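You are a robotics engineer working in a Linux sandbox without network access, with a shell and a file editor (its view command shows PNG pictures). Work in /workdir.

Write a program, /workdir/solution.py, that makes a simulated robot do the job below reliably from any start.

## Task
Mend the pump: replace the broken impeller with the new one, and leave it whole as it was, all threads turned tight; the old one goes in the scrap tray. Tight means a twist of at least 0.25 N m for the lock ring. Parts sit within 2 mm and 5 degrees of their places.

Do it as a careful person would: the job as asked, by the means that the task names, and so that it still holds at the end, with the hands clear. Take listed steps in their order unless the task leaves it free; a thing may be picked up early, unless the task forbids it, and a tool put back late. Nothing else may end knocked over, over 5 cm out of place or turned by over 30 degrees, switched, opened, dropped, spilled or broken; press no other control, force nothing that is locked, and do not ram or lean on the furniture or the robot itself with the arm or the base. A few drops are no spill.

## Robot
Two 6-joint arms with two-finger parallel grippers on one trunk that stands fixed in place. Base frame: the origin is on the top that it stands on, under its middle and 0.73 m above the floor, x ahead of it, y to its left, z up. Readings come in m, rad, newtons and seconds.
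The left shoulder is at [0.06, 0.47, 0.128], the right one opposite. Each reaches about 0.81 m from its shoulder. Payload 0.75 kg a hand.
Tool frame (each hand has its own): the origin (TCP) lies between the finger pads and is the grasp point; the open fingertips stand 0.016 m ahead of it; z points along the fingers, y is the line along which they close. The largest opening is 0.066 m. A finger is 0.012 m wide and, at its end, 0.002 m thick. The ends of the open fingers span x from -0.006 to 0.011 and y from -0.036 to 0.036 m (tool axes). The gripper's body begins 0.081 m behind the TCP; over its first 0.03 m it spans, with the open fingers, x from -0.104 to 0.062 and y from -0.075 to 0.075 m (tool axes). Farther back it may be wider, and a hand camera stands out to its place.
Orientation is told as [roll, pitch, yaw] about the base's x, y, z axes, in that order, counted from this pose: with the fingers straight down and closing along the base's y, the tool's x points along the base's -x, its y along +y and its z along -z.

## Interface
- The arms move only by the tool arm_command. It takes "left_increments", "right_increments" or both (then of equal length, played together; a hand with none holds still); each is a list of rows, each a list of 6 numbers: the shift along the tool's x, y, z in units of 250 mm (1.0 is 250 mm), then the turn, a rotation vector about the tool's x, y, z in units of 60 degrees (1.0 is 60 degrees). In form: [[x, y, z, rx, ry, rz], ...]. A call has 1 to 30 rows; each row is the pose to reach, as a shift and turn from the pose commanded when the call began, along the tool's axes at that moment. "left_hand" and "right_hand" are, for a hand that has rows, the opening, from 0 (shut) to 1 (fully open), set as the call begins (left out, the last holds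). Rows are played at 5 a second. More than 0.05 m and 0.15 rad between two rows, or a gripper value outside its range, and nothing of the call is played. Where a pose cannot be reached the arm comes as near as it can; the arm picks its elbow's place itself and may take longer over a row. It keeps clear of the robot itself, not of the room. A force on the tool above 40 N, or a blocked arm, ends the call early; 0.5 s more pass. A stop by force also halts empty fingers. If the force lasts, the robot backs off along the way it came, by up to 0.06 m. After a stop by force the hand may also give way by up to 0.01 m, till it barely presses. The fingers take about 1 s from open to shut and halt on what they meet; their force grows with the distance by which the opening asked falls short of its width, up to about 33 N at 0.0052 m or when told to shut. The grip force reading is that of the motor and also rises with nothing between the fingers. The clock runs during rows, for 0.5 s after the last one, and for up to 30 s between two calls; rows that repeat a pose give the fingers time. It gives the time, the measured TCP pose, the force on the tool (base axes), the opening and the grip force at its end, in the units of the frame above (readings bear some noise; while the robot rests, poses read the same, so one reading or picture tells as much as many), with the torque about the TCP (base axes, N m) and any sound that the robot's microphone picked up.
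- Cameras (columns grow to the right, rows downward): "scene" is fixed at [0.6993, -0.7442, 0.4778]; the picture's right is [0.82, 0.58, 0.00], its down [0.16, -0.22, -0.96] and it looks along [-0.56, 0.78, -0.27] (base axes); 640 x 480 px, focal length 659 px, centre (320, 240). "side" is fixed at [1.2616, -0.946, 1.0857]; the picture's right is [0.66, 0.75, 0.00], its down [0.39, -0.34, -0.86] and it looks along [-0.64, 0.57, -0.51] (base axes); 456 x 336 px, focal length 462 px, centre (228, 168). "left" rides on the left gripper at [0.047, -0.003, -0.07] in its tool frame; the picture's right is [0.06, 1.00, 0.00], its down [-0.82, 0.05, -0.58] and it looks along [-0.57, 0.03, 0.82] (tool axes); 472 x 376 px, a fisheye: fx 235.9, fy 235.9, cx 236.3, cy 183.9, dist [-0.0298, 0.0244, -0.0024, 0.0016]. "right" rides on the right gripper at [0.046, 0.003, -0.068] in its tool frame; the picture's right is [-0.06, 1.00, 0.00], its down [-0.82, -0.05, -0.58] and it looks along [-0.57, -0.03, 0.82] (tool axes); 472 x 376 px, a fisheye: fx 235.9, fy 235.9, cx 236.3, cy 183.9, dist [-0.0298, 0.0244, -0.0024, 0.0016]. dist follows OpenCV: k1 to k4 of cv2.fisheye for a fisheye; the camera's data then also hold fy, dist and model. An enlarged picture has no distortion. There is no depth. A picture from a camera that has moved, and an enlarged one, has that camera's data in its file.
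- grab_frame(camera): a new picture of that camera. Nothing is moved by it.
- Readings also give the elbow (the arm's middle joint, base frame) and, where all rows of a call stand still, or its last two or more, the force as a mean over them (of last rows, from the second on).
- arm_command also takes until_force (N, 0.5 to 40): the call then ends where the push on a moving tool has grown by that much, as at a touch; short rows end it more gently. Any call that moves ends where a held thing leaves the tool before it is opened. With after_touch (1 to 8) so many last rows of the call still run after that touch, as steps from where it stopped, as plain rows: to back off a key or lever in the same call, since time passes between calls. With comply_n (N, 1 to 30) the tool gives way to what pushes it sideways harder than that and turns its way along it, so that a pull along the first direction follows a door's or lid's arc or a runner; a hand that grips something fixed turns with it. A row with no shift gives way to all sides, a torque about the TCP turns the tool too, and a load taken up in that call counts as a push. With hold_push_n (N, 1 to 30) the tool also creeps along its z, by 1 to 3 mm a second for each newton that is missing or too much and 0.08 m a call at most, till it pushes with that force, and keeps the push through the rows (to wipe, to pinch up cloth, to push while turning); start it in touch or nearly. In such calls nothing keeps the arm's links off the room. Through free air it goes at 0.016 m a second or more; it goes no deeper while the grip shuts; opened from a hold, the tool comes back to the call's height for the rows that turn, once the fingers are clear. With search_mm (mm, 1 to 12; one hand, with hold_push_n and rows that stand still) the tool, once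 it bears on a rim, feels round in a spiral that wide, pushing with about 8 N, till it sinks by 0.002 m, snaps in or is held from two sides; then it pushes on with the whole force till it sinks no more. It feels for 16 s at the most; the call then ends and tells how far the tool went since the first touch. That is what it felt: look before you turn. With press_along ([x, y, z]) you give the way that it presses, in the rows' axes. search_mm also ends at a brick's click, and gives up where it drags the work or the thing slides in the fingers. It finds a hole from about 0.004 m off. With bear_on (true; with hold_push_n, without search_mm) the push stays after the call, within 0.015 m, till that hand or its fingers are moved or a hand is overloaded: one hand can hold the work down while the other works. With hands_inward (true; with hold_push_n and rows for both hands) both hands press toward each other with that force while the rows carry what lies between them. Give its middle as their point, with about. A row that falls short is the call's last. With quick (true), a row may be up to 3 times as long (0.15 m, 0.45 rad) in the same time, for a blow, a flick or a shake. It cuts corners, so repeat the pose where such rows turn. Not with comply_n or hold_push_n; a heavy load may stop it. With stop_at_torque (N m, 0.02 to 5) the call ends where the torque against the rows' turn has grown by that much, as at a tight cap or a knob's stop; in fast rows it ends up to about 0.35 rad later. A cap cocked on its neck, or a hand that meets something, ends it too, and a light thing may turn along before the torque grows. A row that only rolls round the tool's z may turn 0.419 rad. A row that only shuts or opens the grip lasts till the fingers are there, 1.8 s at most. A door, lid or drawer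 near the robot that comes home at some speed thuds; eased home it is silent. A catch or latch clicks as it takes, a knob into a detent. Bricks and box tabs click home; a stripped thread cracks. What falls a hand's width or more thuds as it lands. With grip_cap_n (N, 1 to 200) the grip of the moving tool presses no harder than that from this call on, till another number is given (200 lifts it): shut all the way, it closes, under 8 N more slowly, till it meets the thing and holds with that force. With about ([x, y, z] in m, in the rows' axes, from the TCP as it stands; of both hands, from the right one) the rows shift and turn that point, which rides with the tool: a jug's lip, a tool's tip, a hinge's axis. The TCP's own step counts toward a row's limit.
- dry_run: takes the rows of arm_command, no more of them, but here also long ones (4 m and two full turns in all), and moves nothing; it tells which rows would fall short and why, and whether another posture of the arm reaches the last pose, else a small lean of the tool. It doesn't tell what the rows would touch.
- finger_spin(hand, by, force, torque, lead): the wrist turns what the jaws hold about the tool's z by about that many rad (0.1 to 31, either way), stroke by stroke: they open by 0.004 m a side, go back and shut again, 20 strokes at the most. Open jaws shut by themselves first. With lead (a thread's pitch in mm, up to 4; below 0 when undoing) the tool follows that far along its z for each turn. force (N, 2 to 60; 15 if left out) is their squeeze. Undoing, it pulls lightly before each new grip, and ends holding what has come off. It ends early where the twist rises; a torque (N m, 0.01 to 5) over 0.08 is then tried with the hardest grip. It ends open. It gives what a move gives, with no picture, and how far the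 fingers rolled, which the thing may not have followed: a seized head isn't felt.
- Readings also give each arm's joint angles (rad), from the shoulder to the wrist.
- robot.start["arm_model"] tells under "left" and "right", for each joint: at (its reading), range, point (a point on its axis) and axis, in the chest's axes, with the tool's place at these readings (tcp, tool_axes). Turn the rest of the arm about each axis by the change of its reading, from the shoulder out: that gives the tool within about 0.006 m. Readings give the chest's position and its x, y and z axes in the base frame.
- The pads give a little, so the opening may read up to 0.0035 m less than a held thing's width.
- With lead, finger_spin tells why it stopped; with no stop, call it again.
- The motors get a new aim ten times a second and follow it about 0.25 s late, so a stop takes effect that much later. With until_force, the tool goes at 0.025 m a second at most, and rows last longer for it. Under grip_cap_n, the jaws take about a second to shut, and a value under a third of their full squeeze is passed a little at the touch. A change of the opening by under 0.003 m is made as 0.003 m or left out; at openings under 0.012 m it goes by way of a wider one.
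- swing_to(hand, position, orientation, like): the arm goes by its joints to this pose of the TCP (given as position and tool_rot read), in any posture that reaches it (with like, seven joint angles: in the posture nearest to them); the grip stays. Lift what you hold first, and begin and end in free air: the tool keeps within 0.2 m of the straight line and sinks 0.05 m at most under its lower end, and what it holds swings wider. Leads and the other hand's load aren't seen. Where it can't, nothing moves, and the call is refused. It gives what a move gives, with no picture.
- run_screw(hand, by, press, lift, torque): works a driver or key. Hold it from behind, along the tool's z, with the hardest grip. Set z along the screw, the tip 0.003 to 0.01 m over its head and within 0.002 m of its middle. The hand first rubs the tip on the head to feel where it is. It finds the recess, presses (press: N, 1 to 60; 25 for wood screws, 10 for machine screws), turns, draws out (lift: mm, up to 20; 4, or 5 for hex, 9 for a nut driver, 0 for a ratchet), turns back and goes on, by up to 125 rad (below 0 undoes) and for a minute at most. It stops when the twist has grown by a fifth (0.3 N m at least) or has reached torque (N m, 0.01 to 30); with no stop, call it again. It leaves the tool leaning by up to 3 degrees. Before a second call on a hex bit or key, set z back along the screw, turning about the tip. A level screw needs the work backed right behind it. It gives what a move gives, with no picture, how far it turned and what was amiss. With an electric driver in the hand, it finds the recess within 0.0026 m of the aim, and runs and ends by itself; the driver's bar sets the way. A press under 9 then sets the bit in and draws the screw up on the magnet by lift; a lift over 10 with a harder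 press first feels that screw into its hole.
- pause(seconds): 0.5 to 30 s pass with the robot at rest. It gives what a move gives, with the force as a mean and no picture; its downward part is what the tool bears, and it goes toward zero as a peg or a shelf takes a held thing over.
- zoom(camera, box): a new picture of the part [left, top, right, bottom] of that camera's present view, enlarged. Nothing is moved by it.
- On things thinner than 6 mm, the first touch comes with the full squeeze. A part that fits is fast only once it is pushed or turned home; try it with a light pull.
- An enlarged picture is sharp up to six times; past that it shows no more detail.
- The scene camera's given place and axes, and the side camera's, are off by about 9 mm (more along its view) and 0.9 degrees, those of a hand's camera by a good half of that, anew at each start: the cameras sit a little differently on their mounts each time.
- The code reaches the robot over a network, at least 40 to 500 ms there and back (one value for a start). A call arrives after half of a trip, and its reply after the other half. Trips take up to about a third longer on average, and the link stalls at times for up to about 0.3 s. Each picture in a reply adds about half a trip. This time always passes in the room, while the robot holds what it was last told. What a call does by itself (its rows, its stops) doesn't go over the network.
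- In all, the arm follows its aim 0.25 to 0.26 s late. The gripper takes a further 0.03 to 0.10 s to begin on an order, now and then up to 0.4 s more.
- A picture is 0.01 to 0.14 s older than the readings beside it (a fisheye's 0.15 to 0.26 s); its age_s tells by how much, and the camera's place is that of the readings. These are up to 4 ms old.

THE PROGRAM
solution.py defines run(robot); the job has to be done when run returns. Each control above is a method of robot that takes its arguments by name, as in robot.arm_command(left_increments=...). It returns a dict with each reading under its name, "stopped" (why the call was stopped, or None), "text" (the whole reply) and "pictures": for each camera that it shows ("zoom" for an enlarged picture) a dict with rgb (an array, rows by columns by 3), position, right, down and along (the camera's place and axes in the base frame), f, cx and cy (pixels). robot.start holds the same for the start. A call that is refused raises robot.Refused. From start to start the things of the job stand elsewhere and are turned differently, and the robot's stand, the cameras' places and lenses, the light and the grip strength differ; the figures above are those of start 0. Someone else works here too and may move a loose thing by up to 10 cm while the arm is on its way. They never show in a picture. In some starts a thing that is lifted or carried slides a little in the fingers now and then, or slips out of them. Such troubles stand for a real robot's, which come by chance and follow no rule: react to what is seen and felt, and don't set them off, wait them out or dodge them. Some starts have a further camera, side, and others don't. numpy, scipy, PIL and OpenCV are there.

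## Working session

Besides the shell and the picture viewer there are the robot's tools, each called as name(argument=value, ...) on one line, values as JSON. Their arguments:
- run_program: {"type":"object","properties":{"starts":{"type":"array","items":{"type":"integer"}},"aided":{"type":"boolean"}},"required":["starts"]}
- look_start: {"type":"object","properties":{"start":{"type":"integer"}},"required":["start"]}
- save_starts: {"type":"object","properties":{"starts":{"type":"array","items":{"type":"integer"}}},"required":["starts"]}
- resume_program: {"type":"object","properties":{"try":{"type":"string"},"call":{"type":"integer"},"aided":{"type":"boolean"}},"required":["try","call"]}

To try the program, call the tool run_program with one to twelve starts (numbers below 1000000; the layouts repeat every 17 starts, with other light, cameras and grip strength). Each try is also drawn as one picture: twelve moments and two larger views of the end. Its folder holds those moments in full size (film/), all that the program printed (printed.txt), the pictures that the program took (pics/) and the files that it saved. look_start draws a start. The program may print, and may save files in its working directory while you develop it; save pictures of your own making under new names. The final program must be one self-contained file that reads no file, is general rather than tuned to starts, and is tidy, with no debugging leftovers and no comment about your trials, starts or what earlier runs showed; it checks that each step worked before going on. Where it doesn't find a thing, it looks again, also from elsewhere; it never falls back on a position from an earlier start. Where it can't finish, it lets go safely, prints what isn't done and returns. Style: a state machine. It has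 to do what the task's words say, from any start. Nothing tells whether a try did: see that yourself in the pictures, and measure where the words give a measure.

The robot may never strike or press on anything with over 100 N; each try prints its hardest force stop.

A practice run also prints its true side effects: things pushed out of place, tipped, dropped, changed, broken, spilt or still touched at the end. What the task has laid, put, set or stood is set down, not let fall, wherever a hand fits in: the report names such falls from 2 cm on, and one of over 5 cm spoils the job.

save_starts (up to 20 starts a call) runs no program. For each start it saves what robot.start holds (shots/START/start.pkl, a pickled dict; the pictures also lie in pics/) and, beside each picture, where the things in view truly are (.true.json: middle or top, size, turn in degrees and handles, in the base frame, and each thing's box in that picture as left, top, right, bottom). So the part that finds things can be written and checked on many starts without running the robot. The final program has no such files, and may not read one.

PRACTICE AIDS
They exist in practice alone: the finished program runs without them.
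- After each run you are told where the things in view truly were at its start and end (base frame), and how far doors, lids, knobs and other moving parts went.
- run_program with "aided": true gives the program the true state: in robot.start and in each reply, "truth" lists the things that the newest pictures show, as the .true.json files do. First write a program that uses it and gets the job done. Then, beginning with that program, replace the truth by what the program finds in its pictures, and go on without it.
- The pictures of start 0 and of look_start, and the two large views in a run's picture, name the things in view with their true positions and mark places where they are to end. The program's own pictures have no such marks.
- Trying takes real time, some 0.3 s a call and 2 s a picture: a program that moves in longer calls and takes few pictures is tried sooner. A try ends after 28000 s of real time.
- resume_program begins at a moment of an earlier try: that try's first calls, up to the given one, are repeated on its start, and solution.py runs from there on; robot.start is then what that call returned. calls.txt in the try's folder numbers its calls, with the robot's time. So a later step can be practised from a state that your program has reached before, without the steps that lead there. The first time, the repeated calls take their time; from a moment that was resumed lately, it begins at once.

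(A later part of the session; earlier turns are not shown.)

```bash
cd /workdir && cat src/5_job.py
```

```text
# ---------------------------------------------------------------- the state machine

STROKE = 3.6            # how far the wrist rolls with one grip on the ring
TIGHT = 0.5             # N m on the ring at the end
ATTEMPTS = 5            # for each state
UNDONE = {
    'prepare': 'the pump is untouched', 'survey': 'the pump is untouched',
    'open_top': 'the pump is not open and still has the old impeller',
    'remove_plate': 'the pump is partly open and still has the old impeller',
    'scrap_old': 'the pump is open and the old impeller is not in the scrap tray',
    'fit_new': 'the pump is open and has no impeller', 'fit_plate': 'the wear plate, cover and lock ring are not back',
    'fit_top': 'the cover and lock ring are not back', 'tighten': 'the lock ring is not tight',
    'check': 'the finished pump is not checked', 'reopen': 'the cover and lock ring do not sit in their places'}


def is_home(offset, part, leeway):
    """Tells whether a part that lies so, as seen from its seat, sits in it."""
    miss = apply(offset, (0, 0, part.tips)) - [0, 0, part.tips]
    return max(np.hypot(*miss[:2]), abs(miss[2])) < leeway and tilt(offset) < 0.08


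class Job(Bench):
    """Each state is a method that does one step, checks it and names the next state."""

    def __init__(self, robot):
        super().__init__(robot)
        self.errors = (Trouble, robot.Refused)
        self.worker = None      # the arm that opens and closes the pump
        self.new_seen = False

    def run(self):
        state, attempts = 'prepare', dict.fromkeys(UNDONE, 0)
        while state != 'done':
            if attempts[state] == ATTEMPTS:
                print(f'Not done: {UNDONE[state]}.')
                return
            attempts[state] += 1
            try:
                if self.worker and self.pump.T is None:
                    self.find_pump()
                state = getattr(self, state)()
            except self.errors as trouble:
                print(f'{state}: {trouble}')
                self.let_go()
        print('The pump is mended.')

    def let_go(self):
        """Sets down what is held and brings the hands up into free air."""
        for arm in self.arms:
            for step in (self.unload, self.touch_down, self.withdraw):
                try:
                    step(arm)
                except self.errors as trouble:
                    print(f'letting go: {trouble}')

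    def unload(self, arm):
        if arm.load and arm.load not in self.inside:
            self.map_bench(arm)
            self.set_aside(arm)

    def touch_down(self, arm):
        if arm.load and arm.load not in self.inside:
            foot = arm.T @ arm.hold
            self.lower(arm, shift(z=-foot[2, 3]) @ foot, foot[2, 3])
            arm.load.T = None

    def withdraw(self, arm):
        if arm.T[2, 3] < 185 or arm.load:
            arm.set_fingers(min(FULL, max(arm.width + 14, 30)))
            arm.go(shift(z=max(0.0, min(90.0, 190 - arm.T[2, 3]))) @ arm.T, 8, touching=True)

    # -- the pump

    def find_pump(self):
        self.pump.patch = (GREEN, (22,), 145) if self.cover in self.inside else (STEEL, (55, 75), 6)
        self.pump.stances = [spin(a) for a in np.arange(24) * np.pi / 12]
        return self.find(self.pump, (170, 40))

    def inspect(self, part):
        """Looks into the pump. Gives a part's pose as seen from its seat, or None if it is not there."""
        arm, top = self.use(self.worker), max(z for _, _, z, _ in self.pump.hull)
        facing, back = arm.azimuth(self.pump.T[:2, 3]), 65 if part in (self.cover, self.ring) else 0
        rest = BODY + [solid for other in self.inside if other is not part for solid in moved(other.seated, other.in_pump())]
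        for turn in (0, 0.8 * np.sign(arm.shoulder[1])):
            self.travel(arm, shift(*self.pump.T[:2, 3], top + 35) @ spin(facing + turn) @ shift(-back) @ DOWN)
            view = arm.look(apply(self.pump.T, (0, 0, 65)))
            if not self.see_pump(arm, view, 5):
                continue
            seat, others = self.pump.T @ shift(z=part.seat), moved(rest, self.pump.T) + self.scenery(arm, self.pump)
            fits = [measure(view, part.seated, seat, others, (1.5, 1.5, 2.5, 0.04, 0.04, 0.01), seat @ shift(z=part.tips))]
            for z in (-7, 4, 12, 24)[part is not self.ring:] if fits[0][1] < PROVEN + 0.1 else ():
                T, share = measure(view, part.seated, seat @ shift(z=z), others, (5, 5, 6, 0.2, 0.2, 0.01),
                                   seat @ shift(z=z + part.tips / 2), tries=6)
                fits.append((T, share - 0.12))
            T, share = max(fits, key=lambda f: f[1])
            if share > PROVEN - 0.08:
                return inv(seat) @ T
        return None

    def is_in_pump(self, part):
        """Looks whether a part is in the pump and whether it is home there, and notes both."""
        self.assemble(self.without(part) + self.with_ring(part))
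        seen = self.inspect(part)
        part.askew = None if seen is None or is_home(seen, part, 3.0) else seen
        self.assemble(self.without(part) if seen is None else self.inside)
        return part in self.inside

    def locate(self, part, near):
        """Makes sure that it is known where a part is: it may have fallen into the pump."""
        if part not in self.inside and part.T is None and not self.is_in_pump(part):
            self.find(part, near)

    def fit_in(self, part):
        """Brings a part into the pump, unless it is home there, and sees that it has got there."""
        if part not in self.inside or part.askew is not None and part is not self.cover:
            self.carry(part, self.pump, part.seat)
        if not self.is_in_pump(part) or part.askew is not None and part is not self.cover:
            raise Trouble(f'the {part.name} does not sit in its place')

    # -- the lock ring

    def over_ring(self, yaw, height):
        return self.pose_of(self.ring) @ shift(z=height) @ self.ring.grip(yaw - heading(self.pump.T))

    def stroke_ends(self, arm):
        """The yaws between which the hand turns the ring, with its nose away from the trunk."""
        middle = arm.azimuth(self.pump.T[:2, 3]) + 0.95 * np.sign(arm.shoulder[1])
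        return middle - STROKE / 2, middle + STROKE / 2

    def reach_ring(self, arm, yaw):
        """Measures how high the ring sits and brings the hand over it."""
        self.use(arm).set_fingers(FULL)
        seen = self.inspect(self.ring)
        if seen is not None and not is_home(seen, self.ring, 2.0):
            middle = apply(seen, (0, 0, 15))
            height = self.ring.seat + middle[2] - 15
            self.ring.seat = np.clip(height, RING_TIGHT, RING_LOOSE)
            self.ring.askew = shift(*middle[:2], height - self.ring.seat)
            self.assemble(self.inside)
        self.travel(arm, self.over_ring(yaw, 105))
        self.watch(arm, self.pump, 5)

    def take_ring(self, arm, yaw):
        arm.go(self.over_ring(yaw, 30), 12)
        self.watch(arm, self.pump, 4)
        arm.settle(self.over_ring(yaw, 24), (0, 0, 12), within=1.0)
        arm.go(self.over_ring(yaw, 0), 7)
        if np.linalg.norm(arm.miss(self.over_ring(yaw, 0))[:2]) > 1.3:
            arm.settle(self.over_ring(yaw, 0), (0, 0, 12), step=3)
        self.close_on(arm, self.ring)

    def bear_down(self, arm, depth):
        """Presses the pump on the bench, so that it does not turn with the ring."""
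        arm.go(shift(z=-depth) @ arm.T, 3, touching=True)

    def leave_ring(self, arm, height):
        arm.go(arm.T, touching=True)
        self.pump.T = shift(*(arm.T[:2, 3] - apply(self.pump.T, (0, 0, 85))[:2])) @ self.pump.T
        self.ring.askew = None
        arm.set_fingers(FULL)
        arm.go(shift(z=height) @ arm.T, 12)

    def break_loose(self, arm):
        """Begins to undo the ring, pressing harder if the pump turns along. Gives the angle turned."""
        for depth in (6, 10, 14):
            yaw = heading(self.pump.T)
            self.bear_down(arm, depth)
            arm.roll(-0.4, 0.05)
            self.watch(arm, self.pump, 10)
            if wrap(heading(self.pump.T) - yaw) < 0.2:
                return 0.4
            arm.go(arm.T, touching=True)
            arm.roll(0.4, 0.05)
            self.watch(arm, self.pump, 10)
        raise Trouble('the lock ring does not come loose')

    def ring_comes_off(self, arm):
        """Lifts the ring a little and looks whether the pump has stayed behind; lowers it again if not."""
        start, whole = arm.T, self.inside
        arm.go(shift(z=13) @ start, 3, touching=True)
        rise = arm.T[2, 3] - start[2, 3]
        self.assemble(self.without(self.cover))
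        view, below = arm.look(apply(self.pump.T, (0, 0, 30))), shift(*arm.T[:2, 3]) @ spin(heading(self.pump.T))
        T, share = max((measure(view, self.pump.solids, shift(z=z) @ below, self.scenery(arm, self.pump),
                                (2, 2, 2, 0.015, 0.015, 0.06), below @ shift(z=75)) for z in (0, rise)), key=lambda f: f[1])
        if rise > 7 and share > PROVEN - 0.08 and T[2, 3] < 0.4 * rise:
            self.pump.T = T
            return True
        self.assemble(whole)
        arm.go(start, 3, touching=True)
        return False

    def lift_top(self):
        """Undoes the lock ring, lifts it off with the cover and strainer hanging in it, and sets it aside."""
        arm = self.worker
        self.locate(self.cover, self.pump.T[:2, 3])
        if self.cover not in self.inside:
            return
        first = self.stroke_ends(arm)[0]
        self.reach_ring(arm, first)
        for stroke in range(10):
            self.take_ring(arm, first)
            tight = stroke == 0 and self.ring.seat < RING_TIGHT + 2
            arm.roll(-STROKE + (self.break_loose(arm) if tight else 0), 0.25)
            self.ring.seat += THREAD_PITCH * STROKE / (2 * np.pi)
            free, self.ring.seat = self.ring.seat > RING_LOOSE + 0.7, min(self.ring.seat, RING_LOOSE)
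            self.assemble(self.inside)
            if free and self.ring_comes_off(arm):
                arm.roll(STROKE * 0.65, 0.25)
                arm.go(shift(z=42) @ arm.T, 5, touching=True)
                self.see_load(arm, arm.look(apply(arm.T, PINCH)))
                return self.set_aside(arm)
            self.leave_ring(arm, 30)
            arm.roll(STROKE, 0.4)
        raise Trouble('the lock ring does not come off')

    def run_down(self, arm, idle):
        """Turns the ring on by a stroke, or till it resists. `idle` gathers the torques of its easy run."""
        for angle in (0.12, (STROKE - 0.12) / 2, (STROKE - 0.12) / 2):
            stopped = arm.roll(angle, 0.085 if self.ring.seat > RING_TIGHT + 3 else 0.06, stop_at_torque=0.15)
            if stopped or idle and arm.torque > np.median(idle) + 0.15:
                return True
            idle.append(arm.torque)
        return False

    def pull_tight(self, arm, idle):
        """Turns on in small steps, pressing the pump down, till the torque is there. Gives the torque."""
        self.bear_down(arm, 7)
        best = 0.0
        for _ in range(12):
            arm.roll(np.clip((TIGHT - arm.torque + idle) / 4, 0.02, 0.05), 0.025)
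            best = max(best, arm.torque - idle)
            if best > TIGHT:
                break
        return best

    # -- the states

    def prepare(self):
        for arm in self.arms:
            self.park(arm)
        for arm in self.arms:
            arm.set_fingers(FULL)
            for turn in (0.5, -1.0, 0.5, None):
                if arm.align_camera():
                    break
                if turn is None:
                    raise Trouble(f'the {arm.side} camera does not show the fingertips')
                arm.roll(turn, 0.2)
                arm.go(arm.T)
        return 'survey'

    def survey(self):
        self.find_pump()
        self.worker = self.nearest_arm(self.pump.T[:3, 3] + [0, 35, 0])
        self.calibrate(self.worker)
        self.find(self.tray, (150, 250))
        self.map_bench(self.use(self.worker))
        return 'open_top'

    def open_top(self):
        self.lift_top()
        return 'remove_plate'

    def remove_plate(self):
        self.locate(self.plate, self.pump.T[:2, 3])
        if self.plate in self.inside:
            _, arm, grip, _ = self.plan(self.plate, upright(self.pump.T) @ shift(z=self.plate.seat), self.pump, [self.worker])
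            if arm is None:
                raise Trouble('the wear plate is out of reach')
            self.pick(self.use(arm), self.plate, grip)
            self.set_aside(arm)
        return 'scrap_old'

    def scrap_old(self):
        if self.tray.T is None:
            self.find(self.tray, (150, 250))
        self.locate(self.old, self.pump.T[:2, 3])
        if self.old in self.inside or not self.in_tray(self.old):
            self.watch(self.carry(self.old, self.tray, 4), self.old, 3)
        if not self.in_tray(self.old):
            raise Trouble('the old impeller is not in the tray')
        return 'fit_new'

    def in_tray(self, part):
        return (np.abs(apply(inv(self.tray.T) @ part.T, (0, 0, 30))) < (70, 55, 45)).all()

    def fit_new(self):
        if not self.new_seen:
            self.find(self.new, (150, -180))
            self.new_seen = True
        self.locate(self.new, (150, -180))
        self.fit_in(self.new)
        return 'fit_plate'

    def fit_plate(self):
        self.locate(self.plate, self.pump.T[:2, 3])
        self.fit_in(self.plate)
        return 'fit_top'

    def fit_top(self):
        self.ring.seat = RING_LOOSE
        self.locate(self.cover, self.pump.T[:2, 3])
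        self.fit_in(self.cover)
        return 'tighten' if self.cover.askew is None else 'reopen'

    def reopen(self):
        self.lift_top()
        return 'fit_plate'

    def tighten(self):
        arm, idle = self.worker, []
        first = self.stroke_ends(arm)[1]
        self.reach_ring(arm, first)
        for _ in range(8):
            self.take_ring(arm, first)
            self.bear_down(arm, 3)
            if self.run_down(arm, idle):
                torque = self.pull_tight(arm, np.clip(np.median(idle or [0.0]), 0.0, 0.12))
                self.ring.seat = RING_TIGHT
                self.assemble(self.inside)
                self.leave_ring(arm, 95)
                if torque < 0.7 * TIGHT:
                    raise Trouble(f'the lock ring took only {torque:.2f} N m')
                return 'check'
            self.ring.seat = max(RING_TIGHT, self.ring.seat - THREAD_PITCH * STROKE / (2 * np.pi))
            self.assemble(self.inside)
            self.leave_ring(arm, 30)
            arm.roll(-STROKE, 0.4)
        print('tighten: the lock ring does not grow tight')
        return 'reopen'

    def check(self):
        for part in (self.ring, self.cover):
            seen = self.inspect(part)
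            if seen is None:
                raise Trouble(f'the {part.name} does not show')
            if not is_home(seen, part, 2.2):
                print(f'check: the {part.name} does not sit in its place')
                return 'reopen'
        self.park(self.worker)
        return 'done'


def run(robot):
    Job(robot).run()
```

```bash
cd /workdir && cat src/4_bench.py
```

```text
# ---------------------------------------------------------------- seeing, moving and carrying

TRUNK = [(0, 0, 50, 52), (0, 0, 90, 42)] + [(-0.22 * (z - 75), 0, z, 24) for z in range(120, 480, 30)]
LOOKOUTS = [(170, 70), (170, 200), (150, 330), (290, 160), (30, 260)]      # on an arm's own side
PROVEN = 0.5                                                               # share of an outline that proves a thing
SEATED = 2.6                                                               # a part that rests lower is in its seat
ON_THREAD = 9.0                                                            # a lower cover has its ring on the thread


def upright(T):
    """The pose of something that stands on the bench, with its axis kept where it is at the working height."""
    return shift(*apply(T, (0, 0, 75))[:2]) @ spin(heading(T))


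def levelled(T):
    """The same place and axis, spun so that y is level and x points downhill."""
    axis = T[:3, 2]
    return shift(*T[:3, 3]) @ spin(np.arctan2(axis[1], axis[0])) @ pitch(tilt(T))


class Bench:
    """What is known of the things on the bench, and the skills that look at them and carry them."""

    def __init__(self, robot):
        self.arms = [Arm(robot, 'left'), Arm(robot, 'right')]
        self.pump = Thing('pump', None, None)
        self.tray = Thing('scrap tray', tray_model(), [(x, y, 35, 50) for x in (-40, 40) for y in (-25, 25)],
                          (STEEL, (80, 65), 30))
        self.old, self.new = impeller('old impeller', BROWN), impeller('new impeller', BLUE)
        self.plate = Part('wear plate', PLATE, [(0, 0, 20, 25)], (RED, (24,), 14),
                          tips=15.3, width=30, opening=44, seat=70, entry=92)
        self.cover = Part('cover', COVER + RING, [(0, 0, 30, 30), (0, 0, 68, 22)], (GREEN, (22,), 62),
                          tips=47, width=42.8, opening=FULL, seat=84, entry=106,
                          seated=COVER, carried=COVER + raised(RING, -17), hang=17)
        self.ring = Part('lock ring', RING, [(0, 0, 30, 30)], tips=10, width=58.5, opening=FULL, seat=RING_TIGHT,
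                         entry=106, carried=RING + raised(COVER, -12.7), hang=13, centre=0.0)
        self.things = [self.pump, self.tray, self.old, self.new, self.plate, self.cover, self.ring]
        self.inside = []
        self.assemble([self.old, self.plate, self.cover, self.ring])
        self.bare = np.zeros(GRID.shape[:2], bool)      # where the bench was seen to be empty

    def assemble(self, parts):
        """Notes which parts are in the pump."""
        for part in self.inside:
            if part not in parts:
                part.T = part.askew = None
        self.inside = parts
        self.pump.solids = BODY + [solid for part in parts for solid in moved(part.seated, part.in_pump())]
        self.pump.hull = [(-18, -48, 48, 30), (18, -48, 48, 30), (0, 42, 66, 18), (0, 0, 75, 27)]
        self.pump.hull += [(*apply(part.in_pump(), top), r) for part in parts for *top, r in part.hull]

    def with_ring(self, part):
        """The lock ring is captive on the cover."""
        return [part, self.ring] if part is self.cover else [part]

    def without(self, part):
        return [other for other in self.inside if other not in self.with_ring(part)]

    def standing(self, *but):
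        """The things whose place on the bench is known."""
        absent = [*but, *self.inside, *(arm.load for arm in self.arms)]
        return [thing for thing in self.things if thing.T is not None and thing not in absent]

    def scenery(self, arm, *but):
        """All the solids that the arm's camera may see."""
        return arm.solids(arm.load not in but) + [s for thing in self.standing(*but) for s in moved(thing.solids, thing.T)]

    # -- moving

    def clearance(self, T, balls, *but):
        """The room between the hand at this pose and everything else."""
        posts = np.array(TRUNK + [(*apply(thing.T, top), r) for thing in self.standing(*but) for *top, r in thing.hull]
                         + [(*arm.shoulder, 450, 70) for arm in self.arms])
        centres = apply(T, balls[:, :3])
        beside = np.linalg.norm(centres[:, None, :2] - posts[:, :2], axis=2) - posts[:, 3]
        gaps = np.hypot(np.maximum(beside, 0), np.maximum(centres[:, None, 2] - posts[:, 2], 0)).min(1)
        return (np.minimum(gaps, centres[:, 2] + 8) - balls[:, 3]).min()

    def ease(self, arm, T, width, *but, rise=70):
        """How good a pose is for work; minus infinity if the arm cannot be there and above it."""
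        balls = arm.spheres(width)
        room = min(self.clearance(shift(z=z) @ T, balls, *but) for z in (0, rise))
        q = arm.solve(T) if room > 3 else None
        if q is None or arm.solve(shift(z=rise) @ T) is None:
            return -np.inf
        return min(room, 25) - 4 * abs(q[5]) - 6 * abs(q[3]) - 10 * max(0.0, 0.8 - q[2])

    def ways(self, arm, goal):
        """Ways to a pose that go up, across and down, the low ones first. They leave out their upright ends."""
        def climb(T, height):
            """Straight up as far as the arm reaches, and then in toward its shoulder."""
            rises = [shift(z=z) @ T for z in np.linspace(max(0.0, height - T[2, 3]), 0, 9)]
            top = next((U for U in rises if arm.solve(U) is not None), T)
            if top is rises[0] or height <= T[2, 3]:
                return [top]
            drawn = (shift(*d * unit(arm.shoulder - T[:2, 3])) @ rises[0] for d in (20, 45, 70, 100))
            return next(([top, U] for U in drawn if arm.solve(U) is not None), None)

        lowest = 235 if self.pump.T is None else min(arm.T[2, 3], goal[2, 3])
        for height in np.arange(lowest, 330, 12):
            up, down = climb(arm.T, height), climb(goal, height)
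            if up is None or down is None or arm.solve(goal) is None:
                return
            yield up + down[::-1]
            middle = arm.line(up[-1], down[-1], [0.5])[0]
            detour = shift(*70 * unit(middle[:2, 3])) @ middle
            if arm.solve(detour) is not None:
                yield up + [detour] + down[::-1]

    def travel(self, arm, goal):
        """Goes to a pose by the lowest way that has room to spare, else by the roomiest."""
        balls, best = arm.spheres(arm.width, arm.load), (-np.inf, None)
        for way in self.ways(arm, goal):
            room = min(self.clearance(T, balls) for leg in zip(way, way[1:]) for T in arm.line(*leg, np.linspace(0, 1, 20)))
            if room > best[0] + 0.5:
                best = room, way
            if room > (12 if arm.calibrated else 25):
                break
        room, way = best
        if way is None or room < min(2.0, self.clearance(way[0], balls) - 1) or room < -6:
            raise Trouble(f'the {arm.side} arm finds no free way')
        poses = [arm.T, *way, goal]
        for before, T in zip(poses, poses[1:]):
            if not np.allclose(before, T, atol=0.01):
                arm.go(T, 15 if arm.load else 28)

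    def park(self, arm):
        place = arm.shoulder * [1, 0.85] + [200, 0]
        if np.linalg.norm(arm.T[:2, 3] - place) > 30:
            self.travel(arm, shift(*place, 255) @ spin(arm.azimuth(place)) @ DOWN)

    def use(self, arm):
        """Gets the other arm out of this one's way."""
        for other in self.arms:
            if other is not arm:
                self.park(other)
        return arm

    def hover(self, arm, point, height):
        """Brings the hand over a point, or as near as the arm reaches with room to spare. Tells whether it could."""
        facing, balls = arm.azimuth(point), arm.spheres(arm.width, arm.load)
        for back in (20, 55, 90, 125, -15, -50):
            for turn in (0, 0.6, -0.6, 1.2, -1.2):
                T = shift(*point[:2], height) @ spin(facing) @ shift(-back) @ spin(turn) @ DOWN
                if self.clearance(T, balls) > 27 and arm.solve(T) is not None:
                    self.travel(arm, T)
                    return True
        return False

    # -- seeing

    def nearest_arm(self, point):
        return min(self.arms, key=lambda arm: np.linalg.norm(point[:2] - arm.shoulder))

    def see_pump(self, arm, view, spread=3.0):
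        """Measures the pump in a view. Tells whether it showed."""
        rise, lean = (1.5, 0.01) if arm.calibrated else (8.0, 0.06)
        prior = upright(self.pump.T) if arm.calibrated else self.pump.T
        T, share = measure(view, self.pump.solids, prior, self.scenery(arm, self.pump),
                           (spread, spread, rise, lean, lean, spread / 60), shift(*apply(prior, (0, 0, 75))),
                           0.62)
        if share > PROVEN - 0.08:
            self.pump.T = T
        return share > PROVEN - 0.08

    def see(self, arm, view, thing, spread):
        """Measures a thing on the bench in a view. Tells whether it showed."""
        if thing is self.pump:
            return self.see_pump(arm, view, spread)
        lying = tilt(thing.T) > 0.6
        lean = 0.04 if lying else 0.012
        T, share = measure(view, thing.solids, thing.T, self.scenery(arm, thing),
                           (spread, spread, min(spread, 5), lean, lean, spread / 50), shift(*apply(thing.T, (0, 0, 25))))
        if share > PROVEN:
            thing.T = T
        return share > PROVEN

    def watch(self, arm, thing, spread):
        """Looks at a thing where it ought to be and follows it; it counts as lost if it is not there."""
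        thing = self.pump if thing in self.inside else thing
        point = apply(thing.T, (0, 0, 45 if thing is self.pump else 20))
        if not any(self.see(arm, arm.look(point), thing, s) for s in (spread, 12.0)):
            thing.T = None
            raise Trouble(f'the {thing.name} is not where it was')

    def see_load(self, arm, view):
        """Measures how the part sits in the fingers; it mostly turns about the line between the pads."""
        for spread in ((1.5, 0.5, 2.0, 0.025, 0.08, 0.01), (5, 0.5, 6, 0.03, 0.25, 0.01)):
            T, share = measure(view, arm.load.carried, arm.T @ arm.hold, self.scenery(arm, arm.load), spread,
                               arm.T @ shift(*PINCH))
            if share > PROVEN:
                arm.hold = inv(arm.T) @ T
                return

    def spot(self, arm, thing, least=0.15):
        """The patches of a thing's colour in a new wide picture, the best first, but for those on other things."""
        margin = 50 * (thing is self.tray)
        return [T for T in arm.look_wide().patches(*thing.patch, least)
                if all(np.linalg.norm(T[:2, 3] - apply(other.T, top)[:2]) > 0.8 * r + margin
                       for other in self.standing(self.tray, thing) for *top, r in other.hull)]

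    def identify(self, arm, thing, place):
        """Tells whether a patch of colour at this place is the thing, and notes its pose."""
        big, height = thing in (self.pump, self.tray), thing.patch[2]
        if not self.hover(arm, place, 215 if big else 150):
            return False
        patch = next((T for T in self.spot(arm, thing, 0.33 if thing is self.tray and not arm.load else 0.15)
                      if np.linalg.norm(T[:2, 3] - place) < (120 if thing is self.tray else 60)), None)
        if patch is None:
            return False
        if thing is self.tray:
            thing.T = patch
            return True
        view, others = arm.look(apply(patch, (0, 0, min(height, 60)))), self.scenery(arm, thing)
        guesses = sorted((slide(view, thing.solids, shift(*patch[:2, 3]) @ stance, others, 35 if big else 22)
                          for stance in thing.stances), key=lambda guess: -guess[1])
        lean = 0.02 if arm.calibrated else 0.06
        T, share = max((measure(view, thing.solids, T, others, (8, 8, 10, lean, lean, 0.2),
                                shift(*apply(T, (0, 0, height / 2)))) for T, _ in guesses[:4]), key=lambda f: f[1])
        if share > PROVEN + 0.05:
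            thing.T = T
        return share > PROVEN + 0.05

    def find(self, thing, near):
        """Looks for a thing from one lookout after another, the ones near a likely place first."""
        thing.T = None
        lookouts = [(arm, np.array([x, y * np.sign(arm.shoulder[1])])) for arm in self.arms for x, y in LOOKOUTS]
        first = self.nearest_arm(np.array(near))
        lookouts.sort(key=lambda item: np.linalg.norm(item[1] - near[:2]) + 120 * (item[0] is not first))
        for arm, lookout in lookouts:
            self.use(arm)
            if self.pump.T is not None:
                self.calibrate(arm)
            self.hover(arm, lookout, 250)
            for place in [T[:2, 3] for T in self.spot(arm, thing)[:3]]:
                if np.hypot(*place) > 55 and 130 < np.linalg.norm(place - arm.shoulder) < 600:
                    if self.identify(arm, thing, place):
                        return arm
        raise Trouble(f'the {thing.name} is nowhere to be seen')

    def check_tray(self, arm):
        if not self.identify(arm, self.tray, self.tray.T[:2, 3]):
            self.tray.T = None
            raise Trouble('the scrap tray is not where it was')

    def calibrate(self, arm):
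        """Looks at the pump from several poses to learn how the arm's true pose differs from its readings."""
        if arm.calibrated:
            return
        self.use(arm)
        known, top = self.pump.T, max(z for _, _, z, _ in self.pump.hull)
        shared = any(other.calibrated for other in self.arms)
        facing, sightings = arm.azimuth(known[:2, 3]), []
        side = np.sign(arm.shoulder[1])
        for back, across, above, turn, lean in ((45, 0, 75, 0, 0), (0, 0, 50, 0, 0), (0, 0, 50, 1.5, 0), (30, 0, 50, -0.6, 0),
                                                (20, 0, 55, 0, 0.3), (40, 80, 50, 0, 0), (115, 30, 5, 0, 0)):
            T = (shift(*self.pump.T[:2, 3], top + above) @ spin(facing) @ shift(-back, across * side)
                 @ spin(turn * side) @ pitch(-lean) @ DOWN)
            if arm.solve(T) is None or self.clearance(T, arm.spheres(arm.width)) < 26:
                continue
            self.travel(arm, T)
            if self.see_pump(arm, arm.look(apply(self.pump.T, (0, 0, 50))), 6 if sightings else 15):
                sightings.append((arm.q.copy(), inv(arm.T) @ self.pump.T))
        if len(sightings) < 3:
            self.pump.T = None
            raise Trouble(f'the {arm.side} arm saw the pump too seldom to calibrate itself')
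        before = arm.mount
        self.pump.T, error = arm.calibrate(sightings)
        if error > 3.5:
            arm.bias, arm.mount, self.pump.T = np.zeros(6), before, known
            raise Trouble(f'the views of the {arm.side} arm do not agree')
        if shared:
            arm.base, self.pump.T = upright(known) @ inv(self.pump.T), upright(known)
        arm.calibrated = True

    def map_bench(self, arm):
        """Finds out where the bench is empty on an arm's side."""
        self.bare[:] = False
        for x, y in ((220, 115), (210, 225), (220, 335)):
            self.hover(arm, np.array([x, y * np.sign(arm.shoulder[1])]), 250)
            self.bare |= arm.look_wide().bare_bench()

    def free_places(self, near):
        """Empty places on the bench that leave a part and the fingers room, the best first."""
        bare = cv2.morphologyEx(self.bare.astype(np.uint8), cv2.MORPH_CLOSE, np.ones((3, 3)))
        room = cv2.distanceTransform(np.pad(bare, 1), cv2.DIST_L2, 5)[1:-1, 1:-1] * CELL
        for thing in self.standing():
            for *top, r in thing.hull:
                room = np.minimum(room, np.linalg.norm(GRID - apply(thing.T, top)[:2], axis=2) - r - 12)
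        places, room = GRID[::4, ::4][room[::4, ::4] > 37], room[::4, ::4][room[::4, ::4] > 37]
        cost = np.linalg.norm(places - near, axis=1) - 6 * np.minimum(room, 58)
        return [shift(*place) for place in places[np.argsort(cost)]]

    # -- carrying

    def pose_of(self, part):
        return self.pump.T @ part.in_pump() if part in self.inside else part.T

    def plan(self, part, goal, base=None, arms=None):
        """The best way to bring a part to a pose on `base`: its merit, arm, grip and the part's pose at the end."""
        T, yaws = self.pose_of(part), np.arange(24) * np.pi / 12
        if tilt(T) > 0.3:
            downhill = inv(T) @ levelled(T)
            grips = [downhill @ part.grip(yaw, -share * tilt(T)) for yaw in (0, np.pi) for share in (0.5, 0.36, 0.64)]
        else:
            grips, yaws = [part.grip(yaw) for yaw in yaws], [heading(T) - heading(goal)]
        source, best = self.pump if part in self.inside else part, (-np.inf, None, None, None)
        for arm in arms or self.arms:
            for grip in grips:
                repeats = sum((1 + np.allclose(used, grip, atol=1.0)) for other, used in part.tried[1:] if other is arm)
                start = self.ease(arm, T @ grip, part.opening, source) + 10 * arm.calibrated - 6 * repeats
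                for yaw in yaws if start > -np.inf else ():
                    merit = start + self.ease(arm, goal @ spin(yaw) @ grip, part.opening, part, base)
                    best = max(best, (merit, arm, grip, goal @ spin(yaw)), key=lambda way: way[0])
        return best

    def pick(self, arm, part, grip):
        """Takes a part, looking at it again on the way down, and lifts it clear."""
        def hand(depth):
            return self.pose_of(part) @ grip @ shift(z=depth)

        part.tried.append((arm, grip))
        arm.set_fingers(part.opening)
        free = max(z for _, _, z, _ in part.hull) - part.tips
        self.travel(arm, hand(-free - 40))
        self.watch(arm, part, 6)
        arm.go(hand(-free - 8), 12)
        self.watch(arm, part, 3)
        arm.settle(hand(-free - 4), within=1.5)
        for _ in range(4):
            arm.go(hand(0), 5)
            self.watch(arm, part, 1.5)
            if np.linalg.norm(arm.miss(hand(0))) > 1.0:
                arm.settle(hand(0), step=3)
            miss = arm.miss(hand(0))
            if np.linalg.norm(miss[:2]) < 1.6 and abs(miss[2]) < (1.1 if part is self.plate else 3):
                break
            arm.go(hand(-4), 3)
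        self.close_on(arm, part)
        rise = part.entry - part.seat + 6 if part in self.inside else part.hang + 22
        self.assemble(self.without(part))
        arm.go(shift(z=rise) @ arm.T, 4, touching=True)
        self.see_load(arm, arm.look(apply(arm.T, PINCH)))

    def close_on(self, arm, part):
        arm.set_fingers(0)
        if abs(arm.width - part.width) > 3.5:
            if part is not self.ring:
                self.assemble(self.without(part))
                part.T = None
            raise Trouble(f'the fingers did not get hold of the {part.name}')
        hold = inv(arm.T) @ self.pose_of(part)
        arm.load, arm.hold = part, shift(y=-apply(hold, (0, 0, part.tips + 4))[1]) @ hold

    def lower(self, arm, goal, height):
        """Lowers the part in the fingers toward a pose till it bears on something. Gives its height over it then."""
        z = height
        while height > 0.4 and z > -9:
            z, before = max(z - 4.5, min(z - 2.5, -1)), height
            arm.go(goal @ shift(z=z) @ inv(arm.hold), 2.3, touching=True)
            height = (inv(goal) @ arm.T @ arm.hold)[2, 3]
            if before - height < 1.0 and height - z > 4:
                break
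        return height

    def stir(self, arm, goal, height, radius):
        """Slides the part round a spiral under a light push, so that it drops in if it is caught on a rim."""
        arm.trace([goal @ spin(0.55 * k) @ shift(radius * min(1, k / 10, (27 - k) / 3), 0, height - 2.5) @ spin(-0.55 * k)
                   @ inv(arm.hold) for k in range(28)], touching=True)
        return (inv(goal) @ arm.T @ arm.hold)[2, 3]

    def sink(self, arm, goal, height):
        """Lowers the part in the fingers into its seat, feeling for the way. Gives the height at which it rests."""
        rest = self.lower(arm, goal, height)
        for radius in (2.0, 3.0, 4.0):
            if rest < (0.6 if radius == 2 else SEATED):
                break
            before, rest = rest, self.stir(arm, goal, rest, radius)
            if before - rest > 1.2:
                rest = self.lower(arm, goal, rest)
        return rest

    def put(self, arm, goal, base=None):
        """Sets the part in the fingers down at a pose on `base` (the pump, the tray or the bare bench)."""
        part, frame = arm.load, np.eye(4) if base is None else base.T
        place = inv(frame) @ goal

        def target():
            return (frame if base is None else base.T) @ place

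        def hand(height):
            return target() @ shift(z=height) @ inv(arm.hold)

        def look():
            view = arm.look(apply(arm.T, PINCH + [0, 0, 25]))
            self.see_load(arm, view)
            if base is self.pump and not self.see(arm, view, base, 3):
                self.watch(arm, base, 8)

        if base is self.tray:
            self.check_tray(arm)
        height = part.entry - part.seat if base is self.pump else part.hang + 7
        self.travel(arm, hand(height + (40 if base is self.tray else 14)))
        look()
        for _ in range(3):
            arm.go(hand(height), 6)
            if base is self.pump:
                look()
                arm.settle(hand(height), apply(arm.hold, (0, 0, 0)), step=3)
            rest = (self.sink if base is self.pump else self.lower)(arm, target(), height)
            if rest < (4.5 if base is not self.pump else ON_THREAD if part is self.cover else SEATED):
                return self.release(arm)
            height = min(height, rest + 6)
        raise Trouble(f'the {part.name} does not go down to its place')

    def release(self, arm):
        """Takes the push off the part, lets go of it and draws the fingers back."""
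        part = arm.load
        arm.go(arm.T, touching=True)
        part.T, part.tried = arm.T @ arm.hold, []
        arm.set_fingers(part.width + 7 if part is self.plate else part.opening)
        free = (68 if part is self.ring else max(z for _, _, z, _ in part.hull)) - part.tips
        arm.go(shift(*(free + 15) * part.T[:3, 2]) @ arm.T, 8)
        arm.set_fingers(part.opening)

    def set_aside(self, arm):
        """Stands the part in the fingers on an empty place of the bench, and sees that it stands there."""
        part = arm.load
        turned = spin(heading(arm.T @ arm.hold))
        for place in self.free_places(arm.T[:2, 3]):
            if self.ease(arm, place @ turned @ inv(arm.hold), part.opening, part, rise=110) > 0:
                self.put(arm, place @ turned)
                part.T = shift(*part.T[:2, 3]) @ turned
                if part is self.ring:
                    part, self.cover.T, self.ring.T = self.cover, part.T, None
                return self.watch(arm, part, 3)
        raise Trouble(f'there is no empty place for the {part.name}')

    def carry(self, part, base, height):
        """Brings a part into the pump or the tray; by way of the bench if no arm reaches both ends."""
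        for _ in range(3):
            merit, arm, grip, goal = self.plan(part, base.T @ shift(z=height), base)
            if arm is None:
                self.pass_over(part, base)
            elif not arm.calibrated:
                self.calibrate(arm)
            else:
                self.pick(self.use(arm), part, grip)
                self.put(arm, goal, base)
                return arm
        raise Trouble(f'no arm can bring the {part.name} to the {base.name}')

    def pass_over(self, part, base):
        """Stands a part where the arm that is nearer to `base` reaches it."""
        taker = self.nearest_arm(base.T[:3, 3])
        self.calibrate(self.use(taker))
        self.map_bench(taker)
        for place in self.free_places(base.T[:2, 3]):
            if self.ease(taker, place @ part.grip(taker.azimuth(place[:2, 3])), part.opening, part) > 0:
                merit, arm, grip, goal = self.plan(part, place)
                if arm is not None:
                    self.calibrate(self.use(arm))
                    self.pick(arm, part, grip)
                    self.put(arm, goal)
                    return self.watch(arm, part, 4)
        raise Trouble(f'the {part.name} is out of reach')
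```

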